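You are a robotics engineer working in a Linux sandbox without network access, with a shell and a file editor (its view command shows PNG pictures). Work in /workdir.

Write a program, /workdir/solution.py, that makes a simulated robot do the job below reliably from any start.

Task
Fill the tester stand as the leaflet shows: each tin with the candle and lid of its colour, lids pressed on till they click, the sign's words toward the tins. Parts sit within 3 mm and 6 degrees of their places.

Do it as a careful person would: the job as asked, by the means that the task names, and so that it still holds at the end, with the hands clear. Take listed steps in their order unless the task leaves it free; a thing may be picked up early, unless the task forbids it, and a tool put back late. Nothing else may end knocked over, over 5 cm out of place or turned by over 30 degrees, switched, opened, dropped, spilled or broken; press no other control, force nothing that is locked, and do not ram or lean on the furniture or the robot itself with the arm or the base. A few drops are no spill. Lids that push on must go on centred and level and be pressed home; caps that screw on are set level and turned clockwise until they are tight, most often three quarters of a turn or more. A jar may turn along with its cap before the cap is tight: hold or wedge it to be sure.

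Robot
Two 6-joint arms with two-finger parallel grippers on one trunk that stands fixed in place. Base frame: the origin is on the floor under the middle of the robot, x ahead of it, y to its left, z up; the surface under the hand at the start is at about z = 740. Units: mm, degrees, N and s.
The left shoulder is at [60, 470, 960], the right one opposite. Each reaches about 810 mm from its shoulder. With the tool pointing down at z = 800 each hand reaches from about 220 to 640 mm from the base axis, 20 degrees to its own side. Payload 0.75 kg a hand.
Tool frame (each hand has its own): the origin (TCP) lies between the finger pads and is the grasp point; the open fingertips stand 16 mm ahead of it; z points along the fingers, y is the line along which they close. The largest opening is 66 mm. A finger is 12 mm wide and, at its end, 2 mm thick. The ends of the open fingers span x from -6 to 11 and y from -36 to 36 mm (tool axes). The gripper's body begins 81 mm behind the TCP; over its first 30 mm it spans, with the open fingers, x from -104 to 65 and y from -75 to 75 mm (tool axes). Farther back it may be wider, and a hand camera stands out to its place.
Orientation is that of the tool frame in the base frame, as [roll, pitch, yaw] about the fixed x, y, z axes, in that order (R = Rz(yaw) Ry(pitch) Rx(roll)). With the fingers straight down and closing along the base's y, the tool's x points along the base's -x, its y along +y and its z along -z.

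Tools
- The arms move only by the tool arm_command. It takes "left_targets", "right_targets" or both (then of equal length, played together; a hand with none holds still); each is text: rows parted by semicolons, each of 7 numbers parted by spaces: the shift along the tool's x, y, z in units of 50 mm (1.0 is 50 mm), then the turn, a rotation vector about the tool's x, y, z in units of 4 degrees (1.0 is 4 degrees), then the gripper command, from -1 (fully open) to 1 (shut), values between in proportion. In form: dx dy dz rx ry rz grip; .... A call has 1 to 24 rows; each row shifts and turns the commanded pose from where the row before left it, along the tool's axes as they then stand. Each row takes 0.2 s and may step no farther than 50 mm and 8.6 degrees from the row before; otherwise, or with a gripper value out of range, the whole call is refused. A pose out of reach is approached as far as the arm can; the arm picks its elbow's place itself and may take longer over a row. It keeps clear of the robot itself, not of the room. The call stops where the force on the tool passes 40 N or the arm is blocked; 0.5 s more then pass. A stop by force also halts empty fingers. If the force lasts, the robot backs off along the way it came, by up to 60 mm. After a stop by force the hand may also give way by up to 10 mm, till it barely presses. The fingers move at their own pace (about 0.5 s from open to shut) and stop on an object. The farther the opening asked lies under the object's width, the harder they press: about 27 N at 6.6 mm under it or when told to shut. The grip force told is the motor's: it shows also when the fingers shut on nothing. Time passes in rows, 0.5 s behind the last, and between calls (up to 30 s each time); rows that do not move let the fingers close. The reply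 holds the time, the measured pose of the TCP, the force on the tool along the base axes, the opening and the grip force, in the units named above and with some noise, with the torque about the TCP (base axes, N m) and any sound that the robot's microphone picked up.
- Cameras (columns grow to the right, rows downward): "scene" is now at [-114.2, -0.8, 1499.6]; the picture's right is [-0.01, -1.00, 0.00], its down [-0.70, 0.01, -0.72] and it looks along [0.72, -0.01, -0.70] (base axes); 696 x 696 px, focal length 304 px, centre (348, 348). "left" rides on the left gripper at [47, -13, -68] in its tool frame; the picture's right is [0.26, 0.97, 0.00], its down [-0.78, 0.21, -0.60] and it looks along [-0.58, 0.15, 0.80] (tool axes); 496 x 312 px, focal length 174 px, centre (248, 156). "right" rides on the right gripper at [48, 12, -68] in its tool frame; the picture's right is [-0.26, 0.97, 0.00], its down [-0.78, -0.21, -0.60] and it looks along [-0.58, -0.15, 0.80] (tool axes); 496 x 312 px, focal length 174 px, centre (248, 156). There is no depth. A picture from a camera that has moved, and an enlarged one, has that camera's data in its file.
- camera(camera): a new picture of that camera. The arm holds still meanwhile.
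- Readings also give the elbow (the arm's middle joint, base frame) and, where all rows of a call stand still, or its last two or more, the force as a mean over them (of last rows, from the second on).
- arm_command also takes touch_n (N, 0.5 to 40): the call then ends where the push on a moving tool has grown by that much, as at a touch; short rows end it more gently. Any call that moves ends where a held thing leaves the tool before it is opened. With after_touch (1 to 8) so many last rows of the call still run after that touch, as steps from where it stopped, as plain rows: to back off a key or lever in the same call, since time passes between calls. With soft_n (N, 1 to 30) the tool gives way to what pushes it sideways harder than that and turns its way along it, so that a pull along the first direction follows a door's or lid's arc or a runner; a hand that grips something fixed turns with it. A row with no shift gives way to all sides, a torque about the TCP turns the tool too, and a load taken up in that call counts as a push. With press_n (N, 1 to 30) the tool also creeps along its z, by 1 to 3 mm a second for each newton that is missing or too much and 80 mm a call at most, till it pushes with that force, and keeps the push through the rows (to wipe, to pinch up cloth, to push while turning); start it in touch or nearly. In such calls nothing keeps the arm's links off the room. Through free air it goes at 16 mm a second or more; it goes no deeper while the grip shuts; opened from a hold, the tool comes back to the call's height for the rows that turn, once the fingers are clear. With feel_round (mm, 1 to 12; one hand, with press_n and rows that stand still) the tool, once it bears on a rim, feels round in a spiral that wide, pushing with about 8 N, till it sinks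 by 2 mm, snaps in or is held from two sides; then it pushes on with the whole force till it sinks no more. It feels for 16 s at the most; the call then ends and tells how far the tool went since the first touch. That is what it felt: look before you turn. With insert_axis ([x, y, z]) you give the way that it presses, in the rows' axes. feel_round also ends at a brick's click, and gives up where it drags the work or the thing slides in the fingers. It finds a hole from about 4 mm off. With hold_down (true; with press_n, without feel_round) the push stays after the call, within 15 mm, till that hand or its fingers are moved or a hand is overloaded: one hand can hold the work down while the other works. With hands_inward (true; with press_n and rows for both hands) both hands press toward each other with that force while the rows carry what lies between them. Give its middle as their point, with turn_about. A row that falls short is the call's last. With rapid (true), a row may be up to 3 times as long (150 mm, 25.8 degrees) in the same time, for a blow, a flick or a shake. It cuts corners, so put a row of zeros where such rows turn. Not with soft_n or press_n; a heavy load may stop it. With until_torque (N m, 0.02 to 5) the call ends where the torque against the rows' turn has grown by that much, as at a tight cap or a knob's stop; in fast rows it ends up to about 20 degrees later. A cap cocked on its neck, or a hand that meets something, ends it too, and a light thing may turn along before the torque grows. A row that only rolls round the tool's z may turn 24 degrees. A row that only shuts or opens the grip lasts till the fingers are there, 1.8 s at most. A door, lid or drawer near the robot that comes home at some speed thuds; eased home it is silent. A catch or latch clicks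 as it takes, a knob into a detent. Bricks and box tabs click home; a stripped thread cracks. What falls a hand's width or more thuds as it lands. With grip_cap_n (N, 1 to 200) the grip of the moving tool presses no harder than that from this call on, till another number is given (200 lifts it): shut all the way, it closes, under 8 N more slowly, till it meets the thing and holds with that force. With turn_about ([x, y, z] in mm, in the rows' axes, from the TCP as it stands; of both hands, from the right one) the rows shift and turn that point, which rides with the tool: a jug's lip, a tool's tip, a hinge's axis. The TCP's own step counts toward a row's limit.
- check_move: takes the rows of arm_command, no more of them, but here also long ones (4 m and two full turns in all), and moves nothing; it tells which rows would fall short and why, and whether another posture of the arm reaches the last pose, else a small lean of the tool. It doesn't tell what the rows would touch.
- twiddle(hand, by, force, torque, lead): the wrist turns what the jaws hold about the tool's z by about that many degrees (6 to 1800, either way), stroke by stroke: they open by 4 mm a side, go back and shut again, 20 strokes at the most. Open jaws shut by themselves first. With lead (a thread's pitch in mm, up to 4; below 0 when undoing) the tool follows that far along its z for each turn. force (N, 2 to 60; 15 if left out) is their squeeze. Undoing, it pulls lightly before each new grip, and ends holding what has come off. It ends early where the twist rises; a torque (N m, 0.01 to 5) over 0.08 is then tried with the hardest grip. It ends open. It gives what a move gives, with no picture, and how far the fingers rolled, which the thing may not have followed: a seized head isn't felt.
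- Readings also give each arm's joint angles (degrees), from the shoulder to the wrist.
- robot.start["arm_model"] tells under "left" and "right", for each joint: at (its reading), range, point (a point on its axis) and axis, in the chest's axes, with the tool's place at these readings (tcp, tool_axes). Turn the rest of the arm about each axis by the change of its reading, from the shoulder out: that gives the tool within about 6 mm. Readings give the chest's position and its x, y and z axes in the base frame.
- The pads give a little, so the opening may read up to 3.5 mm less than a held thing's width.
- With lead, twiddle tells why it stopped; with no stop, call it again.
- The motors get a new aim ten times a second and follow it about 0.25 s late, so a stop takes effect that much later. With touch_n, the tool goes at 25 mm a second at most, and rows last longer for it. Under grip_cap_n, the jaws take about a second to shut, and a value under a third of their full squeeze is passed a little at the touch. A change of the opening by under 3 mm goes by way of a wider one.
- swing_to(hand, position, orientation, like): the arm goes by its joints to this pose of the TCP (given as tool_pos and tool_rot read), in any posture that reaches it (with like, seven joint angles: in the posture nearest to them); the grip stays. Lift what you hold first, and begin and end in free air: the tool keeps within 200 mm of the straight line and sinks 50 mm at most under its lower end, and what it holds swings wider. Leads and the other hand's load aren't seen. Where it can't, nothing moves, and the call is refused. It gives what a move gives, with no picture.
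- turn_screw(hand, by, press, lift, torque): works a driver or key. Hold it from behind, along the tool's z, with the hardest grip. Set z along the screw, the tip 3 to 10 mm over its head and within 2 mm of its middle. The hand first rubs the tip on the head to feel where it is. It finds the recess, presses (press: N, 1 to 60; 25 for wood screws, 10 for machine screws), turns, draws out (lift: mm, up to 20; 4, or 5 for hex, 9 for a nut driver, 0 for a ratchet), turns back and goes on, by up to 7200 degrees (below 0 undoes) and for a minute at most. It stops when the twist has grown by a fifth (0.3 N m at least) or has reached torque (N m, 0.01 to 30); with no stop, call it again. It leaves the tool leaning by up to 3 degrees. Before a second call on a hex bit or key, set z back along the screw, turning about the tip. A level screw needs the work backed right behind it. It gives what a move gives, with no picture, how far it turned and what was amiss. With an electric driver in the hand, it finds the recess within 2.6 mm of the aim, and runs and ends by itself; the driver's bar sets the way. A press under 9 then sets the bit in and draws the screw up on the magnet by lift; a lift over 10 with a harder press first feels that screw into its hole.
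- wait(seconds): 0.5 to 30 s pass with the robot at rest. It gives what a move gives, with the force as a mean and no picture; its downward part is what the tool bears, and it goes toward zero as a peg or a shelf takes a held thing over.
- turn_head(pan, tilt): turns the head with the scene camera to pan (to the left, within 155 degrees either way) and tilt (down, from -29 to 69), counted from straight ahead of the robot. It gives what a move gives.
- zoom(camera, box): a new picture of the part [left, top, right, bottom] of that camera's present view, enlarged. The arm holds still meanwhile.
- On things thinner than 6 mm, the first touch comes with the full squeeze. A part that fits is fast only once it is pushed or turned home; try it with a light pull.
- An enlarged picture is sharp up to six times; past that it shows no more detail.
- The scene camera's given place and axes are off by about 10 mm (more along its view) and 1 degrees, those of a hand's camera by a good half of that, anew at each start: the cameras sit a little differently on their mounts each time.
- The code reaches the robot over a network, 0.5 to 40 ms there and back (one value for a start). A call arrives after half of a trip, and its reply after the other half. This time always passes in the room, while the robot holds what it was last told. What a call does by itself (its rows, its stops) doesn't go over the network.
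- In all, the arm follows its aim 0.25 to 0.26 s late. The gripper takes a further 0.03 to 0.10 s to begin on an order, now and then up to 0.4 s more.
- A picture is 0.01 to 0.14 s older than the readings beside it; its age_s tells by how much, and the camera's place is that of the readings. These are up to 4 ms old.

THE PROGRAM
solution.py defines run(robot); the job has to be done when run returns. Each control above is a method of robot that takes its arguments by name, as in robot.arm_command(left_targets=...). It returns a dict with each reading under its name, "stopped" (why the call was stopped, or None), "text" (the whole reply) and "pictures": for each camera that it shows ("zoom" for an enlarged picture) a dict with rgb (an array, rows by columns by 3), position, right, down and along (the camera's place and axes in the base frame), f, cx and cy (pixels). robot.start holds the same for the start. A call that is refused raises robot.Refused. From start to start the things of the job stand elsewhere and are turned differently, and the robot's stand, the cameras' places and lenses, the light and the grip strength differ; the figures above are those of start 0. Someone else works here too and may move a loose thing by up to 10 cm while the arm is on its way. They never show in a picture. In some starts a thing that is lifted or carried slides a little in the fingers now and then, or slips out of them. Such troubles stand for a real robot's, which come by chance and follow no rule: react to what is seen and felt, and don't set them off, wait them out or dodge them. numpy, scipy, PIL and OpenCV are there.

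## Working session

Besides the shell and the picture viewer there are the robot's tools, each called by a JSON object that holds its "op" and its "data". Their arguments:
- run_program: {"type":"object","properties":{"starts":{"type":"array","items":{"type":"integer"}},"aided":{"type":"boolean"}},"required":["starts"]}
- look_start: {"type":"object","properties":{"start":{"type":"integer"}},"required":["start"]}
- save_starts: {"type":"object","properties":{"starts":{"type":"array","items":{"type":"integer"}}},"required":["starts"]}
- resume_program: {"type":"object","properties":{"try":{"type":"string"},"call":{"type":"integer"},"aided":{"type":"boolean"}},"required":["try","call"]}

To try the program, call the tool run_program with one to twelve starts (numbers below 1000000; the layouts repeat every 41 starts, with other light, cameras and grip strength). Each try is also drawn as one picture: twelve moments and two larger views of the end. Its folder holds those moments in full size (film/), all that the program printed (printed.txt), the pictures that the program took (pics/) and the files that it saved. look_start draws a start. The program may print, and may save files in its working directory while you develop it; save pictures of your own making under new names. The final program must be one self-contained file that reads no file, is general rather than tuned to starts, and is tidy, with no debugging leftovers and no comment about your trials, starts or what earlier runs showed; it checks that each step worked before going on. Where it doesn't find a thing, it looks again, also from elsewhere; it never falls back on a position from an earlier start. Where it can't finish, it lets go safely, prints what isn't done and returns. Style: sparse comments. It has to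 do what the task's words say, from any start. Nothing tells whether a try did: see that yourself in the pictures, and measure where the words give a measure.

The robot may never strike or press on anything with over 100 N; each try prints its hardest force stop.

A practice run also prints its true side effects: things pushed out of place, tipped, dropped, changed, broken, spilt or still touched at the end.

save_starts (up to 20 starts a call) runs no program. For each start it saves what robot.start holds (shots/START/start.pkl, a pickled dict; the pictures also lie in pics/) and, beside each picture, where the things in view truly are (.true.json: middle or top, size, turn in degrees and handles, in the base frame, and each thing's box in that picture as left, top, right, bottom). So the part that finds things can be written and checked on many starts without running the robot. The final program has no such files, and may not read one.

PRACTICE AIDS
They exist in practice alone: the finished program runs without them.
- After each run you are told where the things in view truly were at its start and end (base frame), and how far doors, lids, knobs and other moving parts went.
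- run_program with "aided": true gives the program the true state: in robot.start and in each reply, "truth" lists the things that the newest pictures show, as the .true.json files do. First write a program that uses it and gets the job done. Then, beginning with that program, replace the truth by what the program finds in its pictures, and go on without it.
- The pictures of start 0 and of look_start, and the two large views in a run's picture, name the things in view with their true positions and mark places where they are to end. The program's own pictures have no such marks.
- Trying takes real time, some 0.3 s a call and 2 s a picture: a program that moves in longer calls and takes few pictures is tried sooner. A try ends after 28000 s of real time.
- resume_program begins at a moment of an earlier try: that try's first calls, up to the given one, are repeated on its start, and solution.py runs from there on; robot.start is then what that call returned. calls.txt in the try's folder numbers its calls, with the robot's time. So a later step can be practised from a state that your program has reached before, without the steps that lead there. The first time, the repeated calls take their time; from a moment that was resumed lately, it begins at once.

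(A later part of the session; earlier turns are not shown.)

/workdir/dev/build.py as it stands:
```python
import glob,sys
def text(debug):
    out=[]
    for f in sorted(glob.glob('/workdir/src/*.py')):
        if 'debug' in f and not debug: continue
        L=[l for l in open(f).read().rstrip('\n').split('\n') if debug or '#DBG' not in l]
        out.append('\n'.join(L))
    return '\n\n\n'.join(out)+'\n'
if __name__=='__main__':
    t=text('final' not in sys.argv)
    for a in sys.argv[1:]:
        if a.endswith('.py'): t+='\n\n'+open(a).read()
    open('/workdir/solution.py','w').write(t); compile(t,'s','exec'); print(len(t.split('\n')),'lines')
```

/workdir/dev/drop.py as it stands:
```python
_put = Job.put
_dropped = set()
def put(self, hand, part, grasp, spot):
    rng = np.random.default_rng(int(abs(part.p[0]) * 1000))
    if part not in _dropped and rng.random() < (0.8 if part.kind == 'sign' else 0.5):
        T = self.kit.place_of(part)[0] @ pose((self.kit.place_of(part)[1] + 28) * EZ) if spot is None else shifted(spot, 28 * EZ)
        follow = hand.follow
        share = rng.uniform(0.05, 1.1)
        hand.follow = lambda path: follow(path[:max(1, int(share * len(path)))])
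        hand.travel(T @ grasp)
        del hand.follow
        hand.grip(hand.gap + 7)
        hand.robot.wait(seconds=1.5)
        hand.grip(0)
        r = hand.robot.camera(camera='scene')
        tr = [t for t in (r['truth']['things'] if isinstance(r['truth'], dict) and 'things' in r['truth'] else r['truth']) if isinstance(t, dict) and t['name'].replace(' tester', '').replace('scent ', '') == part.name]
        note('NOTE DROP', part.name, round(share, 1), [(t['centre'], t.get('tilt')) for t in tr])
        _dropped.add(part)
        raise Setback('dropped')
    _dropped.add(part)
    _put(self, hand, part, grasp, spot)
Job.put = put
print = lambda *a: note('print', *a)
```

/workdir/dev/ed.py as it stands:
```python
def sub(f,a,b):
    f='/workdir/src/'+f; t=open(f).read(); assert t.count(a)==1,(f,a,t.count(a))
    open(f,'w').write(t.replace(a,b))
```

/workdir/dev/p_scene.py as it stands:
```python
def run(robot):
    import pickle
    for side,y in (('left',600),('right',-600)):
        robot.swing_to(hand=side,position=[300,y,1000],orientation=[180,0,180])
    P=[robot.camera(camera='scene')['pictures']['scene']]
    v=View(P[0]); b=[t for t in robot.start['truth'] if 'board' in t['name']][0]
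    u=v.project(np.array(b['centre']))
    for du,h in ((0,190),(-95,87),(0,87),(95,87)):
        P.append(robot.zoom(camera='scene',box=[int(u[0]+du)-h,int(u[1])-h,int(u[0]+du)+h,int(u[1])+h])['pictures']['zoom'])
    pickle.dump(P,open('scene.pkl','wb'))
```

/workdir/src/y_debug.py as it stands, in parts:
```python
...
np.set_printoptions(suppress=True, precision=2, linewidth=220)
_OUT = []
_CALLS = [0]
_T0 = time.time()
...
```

{"op": "run_program", "data": {"starts": [1,4,6,7], "aided": true}}

```text
start 1: the program crashed; ended at 4 s after 4 calls; force stops 0; side effects: none; picture: runs/027_start1/film.png
truly, at the start (base frame, mm): tester stand middle [507.0, -61.0, 761.0], turned 10.0 degrees; pink tester tin middle [550.0, 70.0, 767.0], turned 32.0 degrees; pink tester candle middle [312.0, 31.0, 761.0], turned 73.0 degrees; purple tester tin middle [395.0, 257.0, 767.0], turned 58.0 degrees; purple tester candle middle [640.0, 264.0, 755.0], turned 15.0 degrees; green tester tin middle [485.0, 277.0, 767.0], turned 155.0 degrees; green tester candle middle [310.0, 133.0, 760.0], turned -61.0 degrees; scent sign middle [403.0, -192.0, 786.0], turned -91.0 degrees; pink tester lid middle [356.0, -246.0, 755.0], turned 83.0 degrees; purple tester lid middle [387.0, -323.0, 755.0], turned -94.0 degrees; green tester lid middle [473.0, -306.0, 755.0], turned -156.0 degrees; grey kit board middle [456.0, -25.0, 752.0], turned -91.0 degrees
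truly, at the end (base frame, mm): tester stand middle [507.0, -61.0, 761.0], turned 10.0 degrees; pink tester tin middle [550.0, 70.0, 767.0], turned 32.0 degrees; pink tester candle middle [312.0, 31.0, 761.0], turned 73.0 degrees; purple tester tin middle [395.0, 257.0, 767.0], turned 58.0 degrees; purple tester candle middle [640.0, 264.0, 755.0], turned 15.0 degrees; green tester tin middle [485.0, 277.0, 767.0], turned 155.0 degrees; green tester candle middle [310.0, 133.0, 760.0], turned -61.0 degrees; scent sign middle [403.0, -192.0, 786.0], turned -91.0 degrees; pink tester lid middle [356.0, -246.0, 755.0], turned 83.0 degrees; purple tester lid middle [387.0, -323.0, 755.0], turned -94.0 degrees; green tester lid middle [473.0, -306.0, 755.0], turned -156.0 degrees; brown shipping carton left bottom flap middle [340.0, -710.0, 749.0], turned to 0.0 degrees (shut 90.0, open 0.0); brown shipping carton front bottom flap middle [336.0, -745.0, 742.0], turned to 0.0 degrees (shut 90.0, open 0.0); brown shipping carton left wall middle [430.0, -710.0, 749.0], turned to 2.0 degrees (shut 90.0, open 0.0); purple t-shirt middle [515.0, 652.0, 773.0], its own corners (two of the hem, then the upper outer ends) [[489.0, 608.0, 775.0], [480.0, 631.0, 741.0], [522.0, 692.0, 741.0], [540.0, 535.0, 751.0]], the middle of its top edge [578.0, 645.0, 742.0], 18% lying open; brown shipping carton middle [430.0, -745.0, 742.0], turned -90.0 degrees
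truly, parts that move: brown shipping carton left bottom flap turns from 90 (shut) to 0 (open) degrees: 0 at the start, 0 to 0 on the way, 0 at the end; brown shipping carton front bottom flap turns from 90 (shut) to 0 (open) degrees: 0 at the start, 0 to 0 on the way, 0 at the end; brown shipping carton left wall turns from 90 (shut) to 0 (open) degrees: 2 at the start, 2 to 2 on the way, 2 at the end
Traceback (most recent call last):
  File "solution.py", line 1686, in run
    job = Job(robot, hands)
  File "solution.py", line 1441, in __init__
    self.kit = Kit(robot)
               ~~~^^^^^^^
  File "solution.py", line 808, in __init__
    find_stand(view, self.board, self.stand)
    ~~~~~~~~~~^^^^^^^^^^^^^^^^^^^^^^^^^^^^^^
  File "solution.py", line 658, in find_stand
    note('find_stand', [round(r[0], 2) for r in results])  #DBG
    ~~~~^^^^^^^^^^^^^^^^^^^^^^^^^^^^^^^^^^^^^^^^^^^^^^^^^
  File "solution.py", line 1703, in note
    print(f'[{_CALLS[0]}]', *a, file=_OUT[0], flush=True)
    ~~~~~^^^^^^^^^^^^^^^^^^^^^^^^^^^^^^^^^^^^^^^^^^^^^^^^
TypeError: <lambda>() got an unexpected keyword argument 'file'

start 4: the program crashed; ended at 5 s after 4 calls; force stops 0; side effects: none; picture: runs/027_start4/film.png
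truly, at the start (base frame, mm): tester stand middle [490.0, 80.0, 761.0], turned -90.0 degrees; pink tester tin middle [484.0, 443.0, 758.0], turned 114.0 degrees; pink tester candle middle [593.0, 172.0, 764.0], turned -60.0 degrees; purple tester tin middle [377.0, 340.0, 767.0], turned -112.0 degrees; purple tester candle middle [605.0, 76.0, 762.0], turned -107.0 degrees; green tester tin middle [343.0, 163.0, 767.0], turned -5.0 degrees; green tester candle middle [591.0, 340.0, 764.0], turned 45.0 degrees; scent sign middle [415.0, -88.0, 786.0], turned -90.0 degrees; pink tester lid middle [293.0, 82.0, 746.0], turned -71.0 degrees; purple tester lid middle [504.0, -171.0, 755.0], turned -82.0 degrees; green tester lid middle [606.0, -211.0, 752.0], turned 39.0 degrees; grey kit board middle [465.0, 80.0, 752.0], turned -90.0 degrees
truly, at the end (base frame, mm): tester stand middle [490.0, 80.0, 761.0], turned -90.0 degrees; pink tester tin middle [484.0, 443.0, 758.0], turned 114.0 degrees; pink tester candle middle [593.0, 172.0, 764.0], turned -60.0 degrees; purple tester tin middle [377.0, 340.0, 767.0], turned -112.0 degrees; purple tester candle middle [605.0, 76.0, 762.0], turned -107.0 degrees; green tester tin middle [343.0, 163.0, 767.0], turned -5.0 degrees; green tester candle middle [591.0, 340.0, 764.0], turned 45.0 degrees; scent sign middle [415.0, -88.0, 786.0], turned -90.0 degrees; pink tester lid middle [293.0, 82.0, 746.0], turned -71.0 degrees; purple tester lid middle [504.0, -171.0, 755.0], turned -82.0 degrees; green tester lid middle [606.0, -211.0, 752.0], turned 39.0 degrees; brown shipping carton left bottom flap middle [340.0, -610.0, 749.0], turned to 0.0 degrees (shut 90.0, open 0.0); brown shipping carton front bottom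 flap middle [336.0, -645.0, 742.0], turned to 0.0 degrees (shut 90.0, open 0.0); brown shipping carton left wall middle [430.0, -610.0, 749.0], turned to 2.0 degrees (shut 90.0, open 0.0); brown shipping carton middle [430.0, -645.0, 742.0], turned -90.0 degrees; brown shipping carton back bottom flap middle [336.0, -815.0, 752.0], turned to 0.0 degrees (shut 90.0, open 0.0)
truly, parts that move: brown shipping carton left bottom flap turns from 90 (shut) to 0 (open) degrees: 0 at the start, 0 to 0 on the way, 0 at the end; brown shipping carton front bottom flap turns from 90 (shut) to 0 (open) degrees: 0 at the start, 0 to 0 on the way, 0 at the end; brown shipping carton left wall turns from 90 (shut) to 0 (open) degrees: 2 at the start, 2 to 2 on the way, 2 at the end; brown shipping carton back bottom flap turns from 90 (shut) to 0 (open) degrees: 0 at the start, 0 to 0 on the way, 0 at the end
Traceback (most recent call last):
  File "solution.py", line 1686, in run
    job = Job(robot, hands)
  File "solution.py", line 1441, in __init__
    self.kit = Kit(robot)
               ~~~^^^^^^^
  File "solution.py", line 808, in __init__
    find_stand(view, self.board, self.stand)
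    ~~~~~~~~~~^^^^^^^^^^^^^^^^^^^^^^^^^^^^^^
  File "solution.py", line 658, in find_stand
    note('find_stand', [round(r[0], 2) for r in results])  #DBG
    ~~~~^^^^^^^^^^^^^^^^^^^^^^^^^^^^^^^^^^^^^^^^^^^^^^^^^
  File "solution.py", line 1703, in note
    print(f'[{_CALLS[0]}]', *a, file=_OUT[0], flush=True)
    ~~~~~^^^^^^^^^^^^^^^^^^^^^^^^^^^^^^^^^^^^^^^^^^^^^^^^
TypeError: <lambda>() got an unexpected keyword argument 'file'

start 6: the program crashed; ended at 5 s after 4 calls; force stops 0; side effects: none; picture: runs/027_start6/film.png
truly, at the start (base frame, mm): tester stand middle [560.0, 1.0, 761.0], turned -139.0 degrees; pink tester tin middle [420.0, 257.0, 767.0], turned -179.0 degrees; pink tester candle middle [340.0, 55.0, 755.0], turned 45.0 degrees; purple tester tin middle [358.0, 145.0, 762.0], turned -138.0 degrees; purple tester candle middle [589.0, 265.0, 764.0], turned 61.0 degrees; green tester tin middle [617.0, 354.0, 758.0], turned 103.0 degrees; green tester candle middle [593.0, 168.0, 764.0], turned -102.0 degrees; scent sign middle [465.0, -188.0, 786.0], turned -90.0 degrees; pink tester lid middle [382.0, -63.0, 755.0], turned -158.0 degrees; purple tester lid middle [390.0, -184.0, 755.0], turned 82.0 degrees; green tester lid middle [514.0, -276.0, 755.0], turned -117.0 degrees; grey kit board middle [515.0, -20.0, 752.0], turned -90.0 degrees
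truly, at the end (base frame, mm): tester stand middle [560.0, 1.0, 761.0], turned -139.0 degrees; pink tester tin middle [420.0, 257.0, 767.0], turned -179.0 degrees; pink tester candle middle [340.0, 55.0, 755.0], turned 45.0 degrees; purple tester tin middle [358.0, 145.0, 762.0], turned -138.0 degrees; purple tester candle middle [589.0, 265.0, 764.0], turned 61.0 degrees; green tester tin middle [617.0, 354.0, 758.0], turned 103.0 degrees; green tester candle middle [593.0, 168.0, 764.0], turned -102.0 degrees; scent sign middle [465.0, -188.0, 786.0], turned -90.0 degrees; pink tester lid middle [382.0, -63.0, 755.0], turned -158.0 degrees; purple tester lid middle [390.0, -184.0, 755.0], turned 82.0 degrees; green tester lid middle [514.0, -276.0, 755.0], turned -117.0 degrees; brown shipping carton left bottom flap middle [390.0, -710.0, 749.0], turned to 0.0 degrees (shut 90.0, open 0.0); brown shipping carton front bottom flap middle [386.0, -745.0, 742.0], turned to 0.0 degrees (shut 90.0, open 0.0); brown shipping carton left wall middle [480.0, -710.0, 749.0], turned to 2.0 degrees (shut 90.0, open 0.0); brown shipping carton middle [480.0, -745.0, 742.0], turned -90.0 degrees; purple t-shirt middle [565.0, 652.0, 773.0], its own corners (two of the hem, then the upper outer ends) [[539.0, 608.0, 775.0], [530.0, 631.0, 741.0], [572.0, 692.0, 741.0], [590.0, 535.0, 751.0]], the middle of its top edge [628.0, 645.0, 742.0], 18% lying open
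truly, parts that move: brown shipping carton left bottom flap turns from 90 (shut) to 0 (open) degrees: 0 at the start, 0 to 0 on the way, 0 at the end; brown shipping carton front bottom flap turns from 90 (shut) to 0 (open) degrees: 0 at the start, 0 to 0 on the way, 0 at the end; brown shipping carton left wall turns from 90 (shut) to 0 (open) degrees: 2 at the start, 2 to 2 on the way, 2 at the end
Traceback (most recent call last):
  File "solution.py", line 1686, in run
    job = Job(robot, hands)
  File "solution.py", line 1441, in __init__
    self.kit = Kit(robot)
               ~~~^^^^^^^
  File "solution.py", line 808, in __init__
    find_stand(view, self.board, self.stand)
    ~~~~~~~~~~^^^^^^^^^^^^^^^^^^^^^^^^^^^^^^
  File "solution.py", line 658, in find_stand
    note('find_stand', [round(r[0], 2) for r in results])  #DBG
    ~~~~^^^^^^^^^^^^^^^^^^^^^^^^^^^^^^^^^^^^^^^^^^^^^^^^^
  File "solution.py", line 1703, in note
    print(f'[{_CALLS[0]}]', *a, file=_OUT[0], flush=True)
    ~~~~~^^^^^^^^^^^^^^^^^^^^^^^^^^^^^^^^^^^^^^^^^^^^^^^^
TypeError: <lambda>() got an unexpected keyword argument 'file'

start 7: the program crashed; ended at 5 s after 4 calls; force stops 0; side effects: none; picture: runs/027_start7/film.png
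truly, at the start (base frame, mm): tester stand middle [415.0, 4.0, 761.0], turned -22.0 degrees; pink tester tin middle [393.0, 181.0, 767.0], turned 10.0 degrees; pink tester candle middle [315.0, 330.0, 764.0], turned -46.0 degrees; purple tester tin middle [425.0, 284.0, 767.0], turned -90.0 degrees; purple tester candle middle [640.0, 291.0, 755.0], turned 94.0 degrees; green tester tin middle [303.0, 185.0, 767.0], turned 25.0 degrees; green tester candle middle [465.0, 360.0, 760.0], turned -46.0 degrees; scent sign middle [365.0, -138.0, 786.0], turned -90.0 degrees; pink tester lid middle [487.0, -235.0, 755.0], turned 159.0 degrees; purple tester lid middle [495.0, -140.0, 755.0], turned 90.0 degrees; green tester lid middle [312.0, -285.0, 754.0], turned 130.0 degrees; grey kit board middle [415.0, 30.0, 752.0], turned -90.0 degrees; tester stand leaflet middle [686.0, -32.0, 873.0], turned -96.0 degrees
truly, at the end (base frame, mm): tester stand middle [415.0, 4.0, 761.0], turned -22.0 degrees; pink tester tin middle [393.0, 181.0, 767.0], turned 10.0 degrees; pink tester candle middle [315.0, 330.0, 764.0], turned -46.0 degrees; purple tester tin middle [425.0, 284.0, 767.0], turned -90.0 degrees; purple tester candle middle [640.0, 291.0, 755.0], turned 94.0 degrees; green tester tin middle [303.0, 185.0, 767.0], turned 25.0 degrees; green tester candle middle [465.0, 360.0, 760.0], turned -46.0 degrees; scent sign middle [365.0, -138.0, 786.0], turned -90.0 degrees; pink tester lid middle [487.0, -235.0, 755.0], turned 159.0 degrees; purple tester lid middle [495.0, -140.0, 755.0], turned 90.0 degrees; green tester lid middle [312.0, -285.0, 754.0], turned 130.0 degrees; brown shipping carton left bottom flap middle [290.0, -660.0, 749.0], turned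 to 0.0 degrees (shut 90.0, open 0.0); brown shipping carton left wall middle [380.0, -660.0, 749.0], turned to 2.0 degrees (shut 90.0, open 0.0); brown shipping carton front bottom flap middle [286.0, -695.0, 742.0], turned to 0.0 degrees (shut 90.0, open 0.0); brown shipping carton middle [380.0, -695.0, 742.0], turned -90.0 degrees; purple t-shirt middle [465.0, 702.0, 773.0], its own corners (two of the hem, then the upper outer ends) [[439.0, 658.0, 775.0], [430.0, 681.0, 741.0], [472.0, 742.0, 741.0], [489.0, 585.0, 751.0]], the middle of its top edge [528.0, 696.0, 742.0], 18% lying open
truly, parts that move: brown shipping carton left bottom flap turns from 90 (shut) to 0 (open) degrees: 0 at the start, 0 to 0 on the way, 0 at the end; brown shipping carton left wall turns from 90 (shut) to 0 (open) degrees: 2 at the start, 2 to 2 on the way, 2 at the end; brown shipping carton front bottom flap turns from 90 (shut) to 0 (open) degrees: 0 at the start, 0 to 0 on the way, 0 at the end
Traceback (most recent call last):
  File "solution.py", line 1686, in run
    job = Job(robot, hands)
  File "solution.py", line 1441, in __init__
    self.kit = Kit(robot)
               ~~~^^^^^^^
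  File "solution.py", line 808, in __init__
    find_stand(view, self.board, self.stand)
    ~~~~~~~~~~^^^^^^^^^^^^^^^^^^^^^^^^^^^^^^
  File "solution.py", line 658, in find_stand
    note('find_stand', [round(r[0], 2) for r in results])  #DBG
    ~~~~^^^^^^^^^^^^^^^^^^^^^^^^^^^^^^^^^^^^^^^^^^^^^^^^^
  File "solution.py", line 1703, in note
    print(f'[{_CALLS[0]}]', *a, file=_OUT[0], flush=True)
    ~~~~~^^^^^^^^^^^^^^^^^^^^^^^^^^^^^^^^^^^^^^^^^^^^^^^^
TypeError: <lambda>() got an unexpected keyword argument 'file'
```

```bash
cd /workdir/dev; python3 - <<'E'
from ed import sub
sub('y_debug.py',"    print(f'[{_CALLS[0]}]'","    _print(f'[{_CALLS[0]}]'")
sub('y_debug.py',"_OUT = []","_OUT = []\n_print = print")
E
sed -i '$d' drop.py; echo "print = lambda *a: _print(*a) if 'not done' in str(a[0]).lower() else None" >> drop.py; python3 build.py drop.py; sed -n 6,7p p_scene.py
```

```text
1768 lines
    v=View(P[0]); b=[t for t in robot.start['truth'] if 'board' in t['name']][0]
    u=v.project(np.array(b['centre']))
```

{"op": "run_program", "data": {"starts": [1,4,6,7], "aided": true}}

```text
start 1: the program ran to its end; ended at 1605 s after 931 calls; force stops 0; side effects: none; picture: runs/028_start1/film.png
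truly, at the start (base frame, mm): tester stand middle [507.0, -61.0, 761.0], turned 10.0 degrees; pink tester tin middle [550.0, 70.0, 767.0], turned 32.0 degrees; pink tester candle middle [312.0, 31.0, 761.0], turned 73.0 degrees; purple tester tin middle [395.0, 257.0, 767.0], turned 58.0 degrees; purple tester candle middle [640.0, 264.0, 755.0], turned 15.0 degrees; green tester tin middle [485.0, 277.0, 767.0], turned 155.0 degrees; green tester candle middle [310.0, 133.0, 760.0], turned -61.0 degrees; scent sign middle [403.0, -192.0, 786.0], turned -91.0 degrees; pink tester lid middle [356.0, -246.0, 755.0], turned 83.0 degrees; purple tester lid middle [387.0, -323.0, 755.0], turned -94.0 degrees; green tester lid middle [473.0, -306.0, 755.0], turned -156.0 degrees; grey kit board middle [456.0, -25.0, 752.0], turned -91.0 degrees
truly, at the end (base frame, mm): tester stand middle [511.0, -65.0, 761.0], turned 11.0 degrees; pink tester tin middle [448.0, -93.0, 779.0], turned -11.0 degrees; pink tester candle middle [308.0, 31.0, 760.0], turned 75.0 degrees; purple tester tin middle [514.0, -79.0, 779.0], turned 113.0 degrees; purple tester candle middle [515.0, -79.0, 779.0], turned 60.0 degrees; green tester tin middle [581.0, -67.0, 778.0], turned 85.0 degrees; scent sign middle [440.0, 21.0, 751.0], turned -86.0 degrees; pink tester lid middle [356.0, -246.0, 755.0], turned 83.0 degrees; purple tester lid middle [377.0, 94.0, 755.0], turned 71.0 degrees; green tester lid middle [581.0, -67.0, 792.0], turned 149.0 degrees; brown shipping carton left bottom flap middle [340.0, -710.0, 749.0], turned to 0.0 degrees (shut 90.0, open 0.0); brown shipping carton front bottom flap middle [336.0, -745.0, 742.0], turned to 0.0 degrees (shut 90.0, open 0.0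); brown shipping carton left wall middle [430.0, -710.0, 749.0], turned to 2.0 degrees (shut 90.0, open 0.0); brown shipping carton middle [430.0, -745.0, 742.0], turned -90.0 degrees; purple t-shirt middle [515.0, 652.0, 773.0], its own corners (two of the hem, then the upper outer ends) [[489.0, 608.0, 775.0], [480.0, 631.0, 741.0], [522.0, 692.0, 741.0], [540.0, 535.0, 751.0]], the middle of its top edge [578.0, 645.0, 742.0], 18% lying open; brown shipping carton left top flap middle [520.0, -710.0, 749.0], turned to 0.0 degrees (shut 90.0, open 0.0)
truly, parts that move: brown shipping carton left bottom flap turns from 90 (shut) to 0 (open) degrees: 0 at the start, 0 to 0 on the way, 0 at the end; brown shipping carton front bottom flap turns from 90 (shut) to 0 (open) degrees: 0 at the start, 0 to 0 on the way, 0 at the end; brown shipping carton left wall turns from 90 (shut) to 0 (open) degrees: 2 at the start, 2 to 2 on the way, 2 at the end; brown shipping carton left top flap turns from 90 (shut) to 0 (open) degrees: 0 at the start, 0 to 0 on the way, 0 at the end
not done: ['pink tin', 'pink candle', 'pink lid', 'purple lid', 'sign']

start 4: the program ran to its end; ended at 1038 s after 616 calls; force stops 0; side effects: none; picture: runs/028_start4/film.png
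truly, at the start (base frame, mm): tester stand middle [490.0, 80.0, 761.0], turned -90.0 degrees; pink tester tin middle [484.0, 443.0, 758.0], turned 114.0 degrees; pink tester candle middle [593.0, 172.0, 764.0], turned -60.0 degrees; purple tester tin middle [377.0, 340.0, 767.0], turned -112.0 degrees; purple tester candle middle [605.0, 76.0, 762.0], turned -107.0 degrees; green tester tin middle [343.0, 163.0, 767.0], turned -5.0 degrees; green tester candle middle [591.0, 340.0, 764.0], turned 45.0 degrees; scent sign middle [415.0, -88.0, 786.0], turned -90.0 degrees; pink tester lid middle [293.0, 82.0, 746.0], turned -71.0 degrees; purple tester lid middle [504.0, -171.0, 755.0], turned -82.0 degrees; green tester lid middle [606.0, -211.0, 752.0], turned 39.0 degrees; grey kit board middle [465.0, 80.0, 752.0], turned -90.0 degrees
truly, at the end (base frame, mm): tester stand middle [490.0, 80.0, 761.0], turned -90.0 degrees; pink tester tin middle [477.0, 148.0, 779.0], turned 65.0 degrees; purple tester tin middle [477.0, 80.0, 779.0], turned 170.0 degrees; purple tester candle middle [605.0, 76.0, 762.0], turned -107.0 degrees; green tester tin middle [477.0, 11.0, 779.0], turned -53.0 degrees; green tester candle middle [530.0, 93.0, 797.0], turned 105.0 degrees; scent sign middle [377.0, -89.0, 760.0], turned -91.0 degrees; pink tester lid middle [477.0, 148.0, 793.0], turned -48.0 degrees; purple tester lid middle [504.0, -171.0, 755.0], turned -82.0 degrees; green tester lid middle [606.0, -211.0, 752.0], turned 39.0 degrees; brown shipping carton left bottom flap middle [340.0, -610.0, 749.0], turned to 0.0 degrees (shut 90.0, open 0.0); brown shipping carton front bottom flap middle [336.0, -645.0, 742.0], turned to 0.0 degrees (shut 90.0, open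 0.0); brown shipping carton left wall middle [430.0, -610.0, 749.0], turned to 2.0 degrees (shut 90.0, open 0.0); brown shipping carton middle [430.0, -645.0, 742.0], turned -90.0 degrees; brown shipping carton back bottom flap middle [336.0, -815.0, 752.0], turned to 0.0 degrees (shut 90.0, open 0.0); brown shipping carton left top flap middle [520.0, -610.0, 749.0], turned to 0.0 degrees (shut 90.0, open 0.0)
truly, parts that move: brown shipping carton left bottom flap turns from 90 (shut) to 0 (open) degrees: 0 at the start, 0 to 0 on the way, 0 at the end; brown shipping carton front bottom flap turns from 90 (shut) to 0 (open) degrees: 0 at the start, 0 to 0 on the way, 0 at the end; brown shipping carton left wall turns from 90 (shut) to 0 (open) degrees: 2 at the start, 2 to 2 on the way, 2 at the end; brown shipping carton back bottom flap turns from 90 (shut) to 0 (open) degrees: 0 at the start, 0 to 0 on the way, 0 at the end; brown shipping carton left top flap turns from 90 (shut) to 0 (open) degrees: 0 at the start, 0 to 0 on the way, 0 at the end
not done: ['purple tin', 'purple candle', 'green candle', 'purple lid', 'green lid', 'sign']

start 6: the program ran to its end; ended at 679 s after 557 calls; force stops 0; side effects: none; picture: runs/028_start6/film.png
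truly, at the start (base frame, mm): tester stand middle [560.0, 1.0, 761.0], turned -139.0 degrees; pink tester tin middle [420.0, 257.0, 767.0], turned -179.0 degrees; pink tester candle middle [340.0, 55.0, 755.0], turned 45.0 degrees; purple tester tin middle [358.0, 145.0, 762.0], turned -138.0 degrees; purple tester candle middle [589.0, 265.0, 764.0], turned 61.0 degrees; green tester tin middle [617.0, 354.0, 758.0], turned 103.0 degrees; green tester candle middle [593.0, 168.0, 764.0], turned -102.0 degrees; scent sign middle [465.0, -188.0, 786.0], turned -90.0 degrees; pink tester lid middle [382.0, -63.0, 755.0], turned -158.0 degrees; purple tester lid middle [390.0, -184.0, 755.0], turned 82.0 degrees; green tester lid middle [514.0, -276.0, 755.0], turned -117.0 degrees; grey kit board middle [515.0, -20.0, 752.0], turned -90.0 degrees
truly, at the end (base frame, mm): tester stand middle [561.0, 1.0, 761.0], turned -140.0 degrees; pink tester tin middle [603.0, 56.0, 779.0], turned -91.0 degrees; purple tester tin middle [552.0, 12.0, 779.0], turned -78.0 degrees; green tester tin middle [500.0, -32.0, 779.0], turned 15.0 degrees; scent sign middle [557.0, -266.0, 751.0], turned 127.0 degrees; pink tester lid middle [603.0, 56.0, 793.0], turned -92.0 degrees; purple tester lid middle [552.0, 12.0, 793.0], turned -176.0 degrees; green tester lid middle [500.0, -32.0, 793.0], turned 131.0 degrees; brown shipping carton left bottom flap middle [390.0, -710.0, 749.0], turned to 0.0 degrees (shut 90.0, open 0.0); brown shipping carton front bottom flap middle [386.0, -745.0, 742.0], turned to 0.0 degrees (shut 90.0, open 0.0); brown shipping carton left wall middle [480.0, -710.0, 749.0], turned to 2.0 degrees (shut 90.0, open 0.0); brown shipping carton middle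 [480.0, -745.0, 742.0], turned -90.0 degrees; purple t-shirt middle [565.0, 652.0, 773.0], its own corners (two of the hem, then the upper outer ends) [[539.0, 608.0, 775.0], [530.0, 631.0, 741.0], [572.0, 692.0, 741.0], [590.0, 535.0, 751.0]], the middle of its top edge [628.0, 645.0, 742.0], 18% lying open; brown shipping carton left top flap middle [570.0, -710.0, 749.0], turned to 0.0 degrees (shut 90.0, open 0.0); brown shipping carton front top flap middle [574.0, -745.0, 742.0], turned to 0.0 degrees (shut 90.0, open 0.0); brown shipping carton back bottom flap middle [386.0, -915.0, 752.0], turned to 0.0 degrees (shut 90.0, open 0.0)
truly, parts that move: brown shipping carton left bottom flap turns from 90 (shut) to 0 (open) degrees: 0 at the start, 0 to 0 on the way, 0 at the end; brown shipping carton front bottom flap turns from 90 (shut) to 0 (open) degrees: 0 at the start, 0 to 0 on the way, 0 at the end; brown shipping carton left wall turns from 90 (shut) to 0 (open) degrees: 2 at the start, 2 to 2 on the way, 2 at the end; brown shipping carton left top flap turns from 90 (shut) to 0 (open) degrees: 0 at the start, 0 to 0 on the way, 0 at the end; brown shipping carton front top flap turns from 90 (shut) to 0 (open) degrees: 0 at the start, 0 to 0 on the way, 0 at the end; brown shipping carton back bottom flap turns from 90 (shut) to 0 (open) degrees: 0 at the start, 0 to 0 on the way, 0 at the end
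not done: ['sign']

start 7: the program ran to its end; ended at 290 s after 267 calls; force stops 0; side effects: none; picture: runs/028_start7/film.png
truly, at the start (base frame, mm): tester stand middle [415.0, 4.0, 761.0], turned -22.0 degrees; pink tester tin middle [393.0, 181.0, 767.0], turned 10.0 degrees; pink tester candle middle [315.0, 330.0, 764.0], turned -46.0 degrees; purple tester tin middle [425.0, 284.0, 767.0], turned -90.0 degrees; purple tester candle middle [640.0, 291.0, 755.0], turned 94.0 degrees; green tester tin middle [303.0, 185.0, 767.0], turned 25.0 degrees; green tester candle middle [465.0, 360.0, 760.0], turned -46.0 degrees; scent sign middle [365.0, -138.0, 786.0], turned -90.0 degrees; pink tester lid middle [487.0, -235.0, 755.0], turned 159.0 degrees; purple tester lid middle [495.0, -140.0, 755.0], turned 90.0 degrees; green tester lid middle [312.0, -285.0, 754.0], turned 130.0 degrees; grey kit board middle [415.0, 30.0, 752.0], turned -90.0 degrees; tester stand leaflet middle [686.0, -32.0, 873.0], turned -96.0 degrees
truly, at the end (base frame, mm): tester stand middle [415.0, 4.0, 761.0], turned -22.0 degrees; pink tester tin middle [347.0, 16.0, 779.0], turned -20.0 degrees; pink tester candle middle [315.0, 330.0, 764.0], turned -46.0 degrees; purple tester tin middle [410.0, -10.0, 779.0], turned -117.0 degrees; purple tester candle middle [640.0, 291.0, 755.0], turned 94.0 degrees; green tester tin middle [472.0, -35.0, 779.0], turned 105.0 degrees; scent sign middle [358.0, -64.0, 764.0], turned -9.0 degrees; pink tester lid middle [487.0, -235.0, 755.0], turned 159.0 degrees; purple tester lid middle [495.0, -140.0, 755.0], turned 90.0 degrees; green tester lid middle [472.0, -35.0, 793.0], turned -101.0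 degrees; brown shipping carton left bottom flap middle [290.0, -660.0, 749.0], turned to 0.0 degrees (shut 90.0, open 0.0); brown shipping carton left wall middle [380.0, -660.0, 749.0], turned to 2.0 degrees (shut 90.0, open 0.0); brown shipping carton front bottom flap middle [286.0, -695.0, 742.0], turned to 0.0 degrees (shut 90.0, open 0.0); brown shipping carton middle [380.0, -695.0, 742.0], turned -90.0 degrees; purple t-shirt middle [465.0, 702.0, 773.0], its own corners (two of the hem, then the upper outer ends) [[439.0, 658.0, 775.0], [430.0, 681.0, 741.0], [472.0, 742.0, 741.0], [489.0, 585.0, 751.0]], the middle of its top edge [528.0, 696.0, 742.0], 18% lying open; brown shipping carton left top flap middle [470.0, -660.0, 749.0], turned to 0.0 degrees (shut 90.0, open 0.0)
truly, parts that move: brown shipping carton left bottom flap turns from 90 (shut) to 0 (open) degrees: 0 at the start, 0 to 0 on the way, 0 at the end; brown shipping carton left wall turns from 90 (shut) to 0 (open) degrees: 2 at the start, 2 to 2 on the way, 2 at the end; brown shipping carton front bottom flap turns from 90 (shut) to 0 (open) degrees: 0 at the start, 0 to 0 on the way, 0 at the end; brown shipping carton left top flap turns from 90 (shut) to 0 (open) degrees: 0 at the start, 0 to 0 on the way, 0 at the end
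not done: ['pink tin', 'purple tin', 'pink candle', 'purple candle', 'pink lid', 'purple lid', 'sign']
```

```bash
cd /workdir; wc -l src/*; cat src/a_base.py src/b_things.py
```

```text
  115 src/a_base.py
  259 src/b_things.py
  197 src/c_vision.py
  219 src/d_scene.py
  135 src/e_kit.py
  188 src/f_arm.py
  201 src/g_hand.py
  102 src/h_plan.py
  258 src/i_job.py
   50 src/y_debug.py
 1724 total
"""Fills the candle tester stand: tins, then candles, then lids, then the sign.

Poses are 4x4 matrices in mm. The kit's parts are tracked by fitting their edges to the pictures,
which also tells where each hand truly is.
"""
import itertools

import cv2
import numpy as np
from scipy.spatial.transform import Rotation

TABLE_Z = 740.0
BOARD_Z = 749.0
BOARD_HALF = np.array([310.0, 130.0])
COLOURS = ('pink', 'purple', 'green')  # left to right on the leaflet, slot at the back
SIZES = {'tin': (26.0, 36.0), 'candle': (23.5, 24.0), 'lid': (28.5, 12.0)}  # radius, height
SEAT_IN_TIN = {'candle': 3.0, 'lid': 26.0}
TIN_WALL = 1.2
LID_FILLET = 1.5
STAND_HALF = (106.0, 50.0)
STAND_TOP = 24.0
CHAMFER = 1.5
POCKETS = {c: np.array([68.0 * (i - 1), -14.0]) for i, c in enumerate(COLOURS)}
POCKET_RADIUS = 26.6
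POCKET_FLOOR = 12.0
SLOT_Y = 36.0
SLOT_HALF = (28.6, 2.3)
SLOT_FLOOR = 10.0
SIGN_HALF = (28.0, 2.0)
SIGN_HEIGHT = 70.0
HOLDER_FLOOR, HOLDER_DEPTH = 2.0, 13.0
FULL_GAP = 66.0
PINCH = np.array([4.1, 0.0, 15.0])  # where the toed-in fingertips meet, in the tool frame
EX, EY, EZ = np.eye(3)


class Setback(Exception):
    """A step did not work out and may be tried again."""


def turn(vector):
    return cv2.Rodrigues(np.radians(np.asarray(vector, float)))[0]


def turn_vector(R):
    return Rotation.from_matrix(R[:3, :3]).as_rotvec(degrees=True)


def pose(p=(0, 0, 0), R=None):
    T = np.eye(4)
    T[:3, 3] = p
    if R is not None:
        T[:3, :3] = R[:3, :3]
    return T


def inv(T):
    return pose(-T[:3, :3].T @ T[:3, 3], T[:3, :3].T)


def apply(T, X):
    return np.asarray(X, float) @ T[:3, :3].T + T[:3, 3]


def shifted(T, d):
    return pose(T[:3, 3] + d, T)


def nudged(T, x):
    return pose(T[:3, 3] + x[:3], turn(x[3:]) @ T[:3, :3])


def offset(A, B):
    """The nudge that takes B to A."""
    return np.r_[A[:3, 3] - B[:3, 3], turn_vector(A[:3, :3] @ B[:3, :3].T)]


def norm(v):
    return np.linalg.norm(v, axis=-1)


def unit(v):
    return v / (np.linalg.norm(v, axis=-1, keepdims=True) + 1e-12)


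def angle(a, b):
    return np.degrees(np.arccos(np.clip(unit(a) @ unit(b), -1, 1)))


def align(a, b):
    return turn(unit(np.cross(a, b)) * angle(a, b))


def upright(T):
    return T[2, 2] > 0.7


def way_up(T):
    return T[:3, 2] if upright(T) else EZ


def spread(shift, twist, R=np.eye(3)):
    """Covariance of a nudge, from its deviations along and about the axes R."""
    C = np.zeros((6, 6))
    for k, s in ((0, shift), (3, twist)):
        C[k:k + 3, k:k + 3] = R[:3, :3] @ np.diag(np.ones(3) * np.square(s)) @ R[:3, :3].T
    return C


def lattice(lo, hi, step):
    return np.array(list(itertools.product(*(np.linspace(a, b, int(abs(b - a) / step) + 2) for a, b in zip(lo, hi)))))


def best_first(scored):
    return sorted(scored, key=lambda entry: -entry[0])
PINK, PURPLE, GREEN, WOOD, GREY, BLACK, DARK, ANY = range(8)
LOST, LOOSE, HELD, SEATED = 'lost', 'loose', 'held', 'seated'


def edge_rows(X, tangent, inward, material, outline=True, shade=0, weight=1.0):
    """Edge samples: point, step to the next one, direction to the inside, and the inside's look."""
    E = np.empty((len(X), 13))
    E[:, :3], E[:, 3:6], E[:, 6:9] = X, tangent, inward
    E[:, 9:] = material, outline, shade, weight
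    return E


def segment(a, b, inward, material, step=1.5, **look):
    a, b = np.asarray(a, float), np.asarray(b, float)
    n = max(2, int(norm(b - a) / step))
    return edge_rows(a + (np.arange(n)[:, None] + 0.5) / n * (b - a), (b - a) / n, inward, material, **look)


def rectangle(centre, u, v, material, **look):
    centre = np.asarray(centre, float)
    return [segment(centre + a - b, centre + a + b, -unit(a), material, **look)
            for a, b in ((u, v), (-u, v), (v, u), (-v, u))]


def spokes(n):
    a = np.arange(n) * 2 * np.pi / n
    return np.c_[np.cos(a), np.sin(a), np.zeros(n)]


RING = spokes(120)
RING_STEP = np.cross(EZ, RING) * 2 * np.pi / len(RING)


def box_sides(lo, hi, eye):
    """The sides of a box's faces: their ends, then the normal and slant of that face and of the next one."""
    centre, half = np.add(hi, lo) / 2, np.subtract(hi, lo) / 2
    faces = [(n, unit(eye - centre - n * half) @ n) for n in (EX, EY, EZ, -EX, -EY, -EZ)]
    for (n, slant), (m, next_slant) in itertools.permutations(faces, 2):
        if slant > max(next_slant, 0) and not n @ m:
            middle, along = centre + (n + m) * half, (1 - np.abs(n + m)) * half
            yield middle - along, middle + along, n, slant, m, next_slant


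def box_solid(lo, hi):
    """Convex solids are rows (n, d) of planes, with n.x + d < 0 inside."""
    return np.r_[np.c_[np.eye(3), -np.asarray(hi, float)], np.c_[-np.eye(3), lo]]


def hidden_by(solid, eye, X, margin):
    start = solid[:, :3] @ eye + solid[:, 3] - margin
    rate = (X - eye) @ solid[:, :3].T
    rate[np.abs(rate) < 1e-9] = 1e-9
    t = -start / rate
    return np.where(rate < 0, t, 0).max(1) < np.where(rate > 0, t, 1).min(1).clip(max=1)


class Thing:
    kind = colour = state = carrier = None
    height, likeness = 0.0, 1.0

    def __init__(self, T):
        self.T = T

    @property
    def T(self):
        return self.carrier.T @ self.local if self.carrier else self.local

    @T.setter
    def T(self, T):
        self.local = inv(self.carrier.T) @ T if self.carrier else T

    def moves_with(self, body):
        return self is body or bool(self.carrier and self.carrier.moves_with(body))

    @property
    def p(self):
        return self.T[:3, 3]

    @property
    def axis(self):
        return self.T[:3, 2]

    @property
    def middle(self):
        return self.p + self.axis * self.height / 2

    @property
    def name(self):
        return f'{self.colour} {self.kind}' if self.colour else self.kind

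    def distance(self, X):
        return (apply(inv(self.T), X) @ self.solid[:, :3].T + self.solid[:, 3]).max(-1)

    def hides(self, eye, X, margin=0.0):
        return hidden_by(self.solid, apply(inv(self.T), eye), apply(inv(self.T), X), margin)

    def covers(self, eye, X, margin):
        """Like hides, but what lies in an open tin stays in sight."""
        return self.hides(eye, X, margin)

    def painted(self, eye, X):
        """Which of the rays from eye to X meet the thing's own colour."""
        return self.hides(eye, X)


class Board(Thing):
    kind = 'board'
    solid = box_solid([*-BOARD_HALF, TABLE_Z - BOARD_Z], [*BOARD_HALF, 0])

    def edges(self, eye):
        return rectangle([0, 0, 0], BOARD_HALF[0] * EX, BOARD_HALF[1] * EY, GREY, step=4)


class Round(Thing):
    """A tin, candle or lid; the origin is the middle of its underside."""

    def __init__(self, kind, colour, T):
        super().__init__(T)
        self.kind, self.colour = kind, colour
        self.radius, self.height = SIZES[kind]
        self.material = COLOURS.index(colour)
        self.solid = np.r_[np.c_[spokes(24), np.full(24, -self.radius)], [[0, 0, 1, -self.height], [0, 0, -1, 0]]]

    def through_mouth(self, eye, X, margin=0.0):
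        eye, X = apply(inv(self.T), eye), apply(inv(self.T), X)
        mouth = eye + (X - eye) * (self.height - eye[2]) / np.minimum(X[:, 2:] - eye[2], -1e-6)
        return (norm(mouth[:, :2]) < self.radius - margin) & (self.kind == 'tin' and eye[2] > self.height)

    def covers(self, eye, X, margin):
        return self.hides(eye, X, margin) & ~(self.through_mouth(eye, X, margin + TIN_WALL) & (self.distance(X) < -2))

    def painted(self, eye, X):
        return self.hides(eye, X) & ~self.through_mouth(eye, X)

    def edges(self, eye):
        r, h, paint = self.radius, self.height, self.material
        near = RING @ eye > r
        top, step = r * RING + h * EZ, r * RING_STEP
        if self.kind == 'lid':
            core = top - LID_FILLET * (RING + EZ)
            ray = eye - core
            top = core + LID_FILLET * unit(np.abs(ray[:, 2:]) * RING + np.abs((ray * RING).sum(1))[:, None] * EZ)
        out = []
        for rim, up, facing in ((top, EZ, eye[2] > h), (r * RING, -EZ, eye[2] < 0)):
            hollow = self.kind == ('tin' if up[2] > 0 else 'lid')
            if not facing:
                out.append(edge_rows(rim, step, -RING - up, paint)[near])
            elif hollow:
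                out.append(edge_rows(rim - TIN_WALL * RING, step, -RING - up, ANY, outline=False, shade=-1, weight=0.4)[~near])
                out.append(edge_rows(rim, step, RING - up, paint)[near])
            else:
                out.append(edge_rows(rim, step, -RING - up, paint)[~near])
                if self.kind == 'candle':
                    out.append(edge_rows(rim, step, up - RING, paint, outline=False, shade=1)[near])
        if norm(eye[:2]) > r:
            for sign in (-1, 1):
                n = turn(sign * np.degrees(np.arccos(r / norm(eye[:2]))) * EZ) @ unit(eye * [1, 1, 0])
                out.append(segment(r * n + EZ, r * n + (h - 1.5) * EZ, -n, paint))
        return out


class Stand(Thing):
    kind, height = 'stand', STAND_TOP
    corners = ([-STAND_HALF[0], -STAND_HALF[1], 2.0], [*STAND_HALF, STAND_TOP])
    solid = box_solid(*corners)

    def edges(self, eye):
        out = [segment(a, b, -n - m, WOOD, outline=next_slant <= 0)
               for a, b, n, _, m, next_slant in box_sides(*self.corners, eye) if m[2] >= 0]
        lip = STAND_TOP - CHAMFER
        for paint, (x, y) in enumerate(POCKETS.values()):
            ring, step = POCKET_RADIUS * RING + [x, y, 0], POCKET_RADIUS * RING_STEP
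            far = (unit(eye - ring) * RING).sum(1) < -0.15
            out.append(edge_rows(ring + lip * EZ, step, -RING - EZ, WOOD, outline=False, shade=-1)[far])
            floor = ring + POCKET_FLOOR * EZ
            mouth = floor + (eye - floor) * (lip - POCKET_FLOOR) / max(eye[2] - POCKET_FLOOR, 1)
            seen = far & (norm(mouth[:, :2] - [x, y]) < POCKET_RADIUS - 2)
            out.append(edge_rows(floor, step, -RING - EZ, WOOD, outline=False, shade=1, weight=0.4)[seen])
            if eye[1] < -STAND_HALF[1] - 0.25 * norm(eye - [x, -STAND_HALF[1], 13]):
                out += rectangle([x, -STAND_HALF[1], 13], 30 * EX, 7.5 * EZ, paint, weight=0.4)
        centre = np.array([0, SLOT_Y, lip])
        for E in rectangle(centre, SLOT_HALF[0] * EX, SLOT_HALF[1] * EY, ANY, outline=False, shade=-1, weight=0.6):
            low = ((eye - E[:, :3]) * (E[:, 6:9] + EZ)).sum(1) < 0
            E[low, :3] += CHAMFER * (EZ - E[low, 6:9])
            if abs(eye[1] - SLOT_Y) < 2.5 * (eye[2] - STAND_TOP):
                out.append(E)
        return out


class Sign(Thing):
    """The origin is the middle of its lower edge; the words face along -y."""
    kind = 'sign'
    material = BLACK
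    radius, height = SIGN_HALF[0], SIGN_HEIGHT
    corners = ([-SIGN_HALF[0], -SIGN_HALF[1], 0], [*SIGN_HALF, SIGN_HEIGHT])
    solid = box_solid(*corners)

    def edges(self, eye):
        """Seen at a low slant, a face mirrors the room instead of looking black."""
        out = []
        for a, b, n, slant, m, next_slant in box_sides(*self.corners, eye):
            if slant > 0.3 and next_slant <= 0:
                out.append(segment(a, b, -m, BLACK, shade=-1))
            elif slant > 0.3 and next_slant < 0.25 and m[1]:
                out.append(segment(a, b, -m, BLACK, outline=False, shade=-1, weight=0.6))
            elif next_slant <= 0:
                out.append(segment(a, b, -n - m, ANY, outline=False, shade=-1, weight=0.3))
        return out


class Block(Thing):
    """Something that only hides things and is in the way."""
    kind = 'block'

    def __init__(self, T, solid):
        super().__init__(T)
        self.solid = solid

    def edges(self, eye):
        return []


def holder_under(sign):
    return Block(sign.T, box_solid([-36, -12, -HOLDER_FLOOR], [36, 12, HOLDER_DEPTH]))


def finger_section(back, gap, side):
    """A finger's corners that far behind its tip: inner and outer on the -x side, then on the +x side."""
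    inner, outer = gap / 2 + 0.1 * back, gap / 2 + 1.95 + 0.437 * back
    lo = -0.74 - 0.361 * back
    xy = [(lo, inner), (lo, outer), (9.1 + 0.26 * back, inner), (8.98 + 0.202 * back, outer)]
    return np.array([(x, side * y, 16 - back) for x, y in xy])


def finger_blocks(T, gap):
    out = []
    for side in (-1, 1):
        wedge = np.array([[0, 0, 1, -16], [0, 0, -1, -45], [-1, 0, 0.361, -6.52], [1, 0, 0.25, -13.1],
                          [0, -side, -0.1, gap / 2 + 1.6], [0, side, 0.437, -gap / 2 - 8.94]])
        ys = sorted((side * (gap / 2 + 4), side * (gap / 2 + 38)))
        out += [Block(T, wedge), Block(T, box_solid([-24, ys[0], -90], [31, ys[1], -37]))]
    return out


class Fingers(Thing):
    kind = 'fingers'

    def __init__(self, gap):
        super().__init__(pose())
        self.gap = gap

    def edges(self, eye):
        out = []
        for side in (-1, 1):
            tip, a, b, c = (finger_section(back, self.gap, side) for back in (0, 2, 36, 55))
            out += [segment(a[0], c[0], EX + side * EY, BLACK, shade=-1),
                    segment(tip[0] + EX, tip[2] - EX, side * EY - EZ, BLACK, step=1, shade=-1, weight=2),
                    segment(a[3], b[3], -EX - side * EY, BLACK, shade=-1)]
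        return out
```

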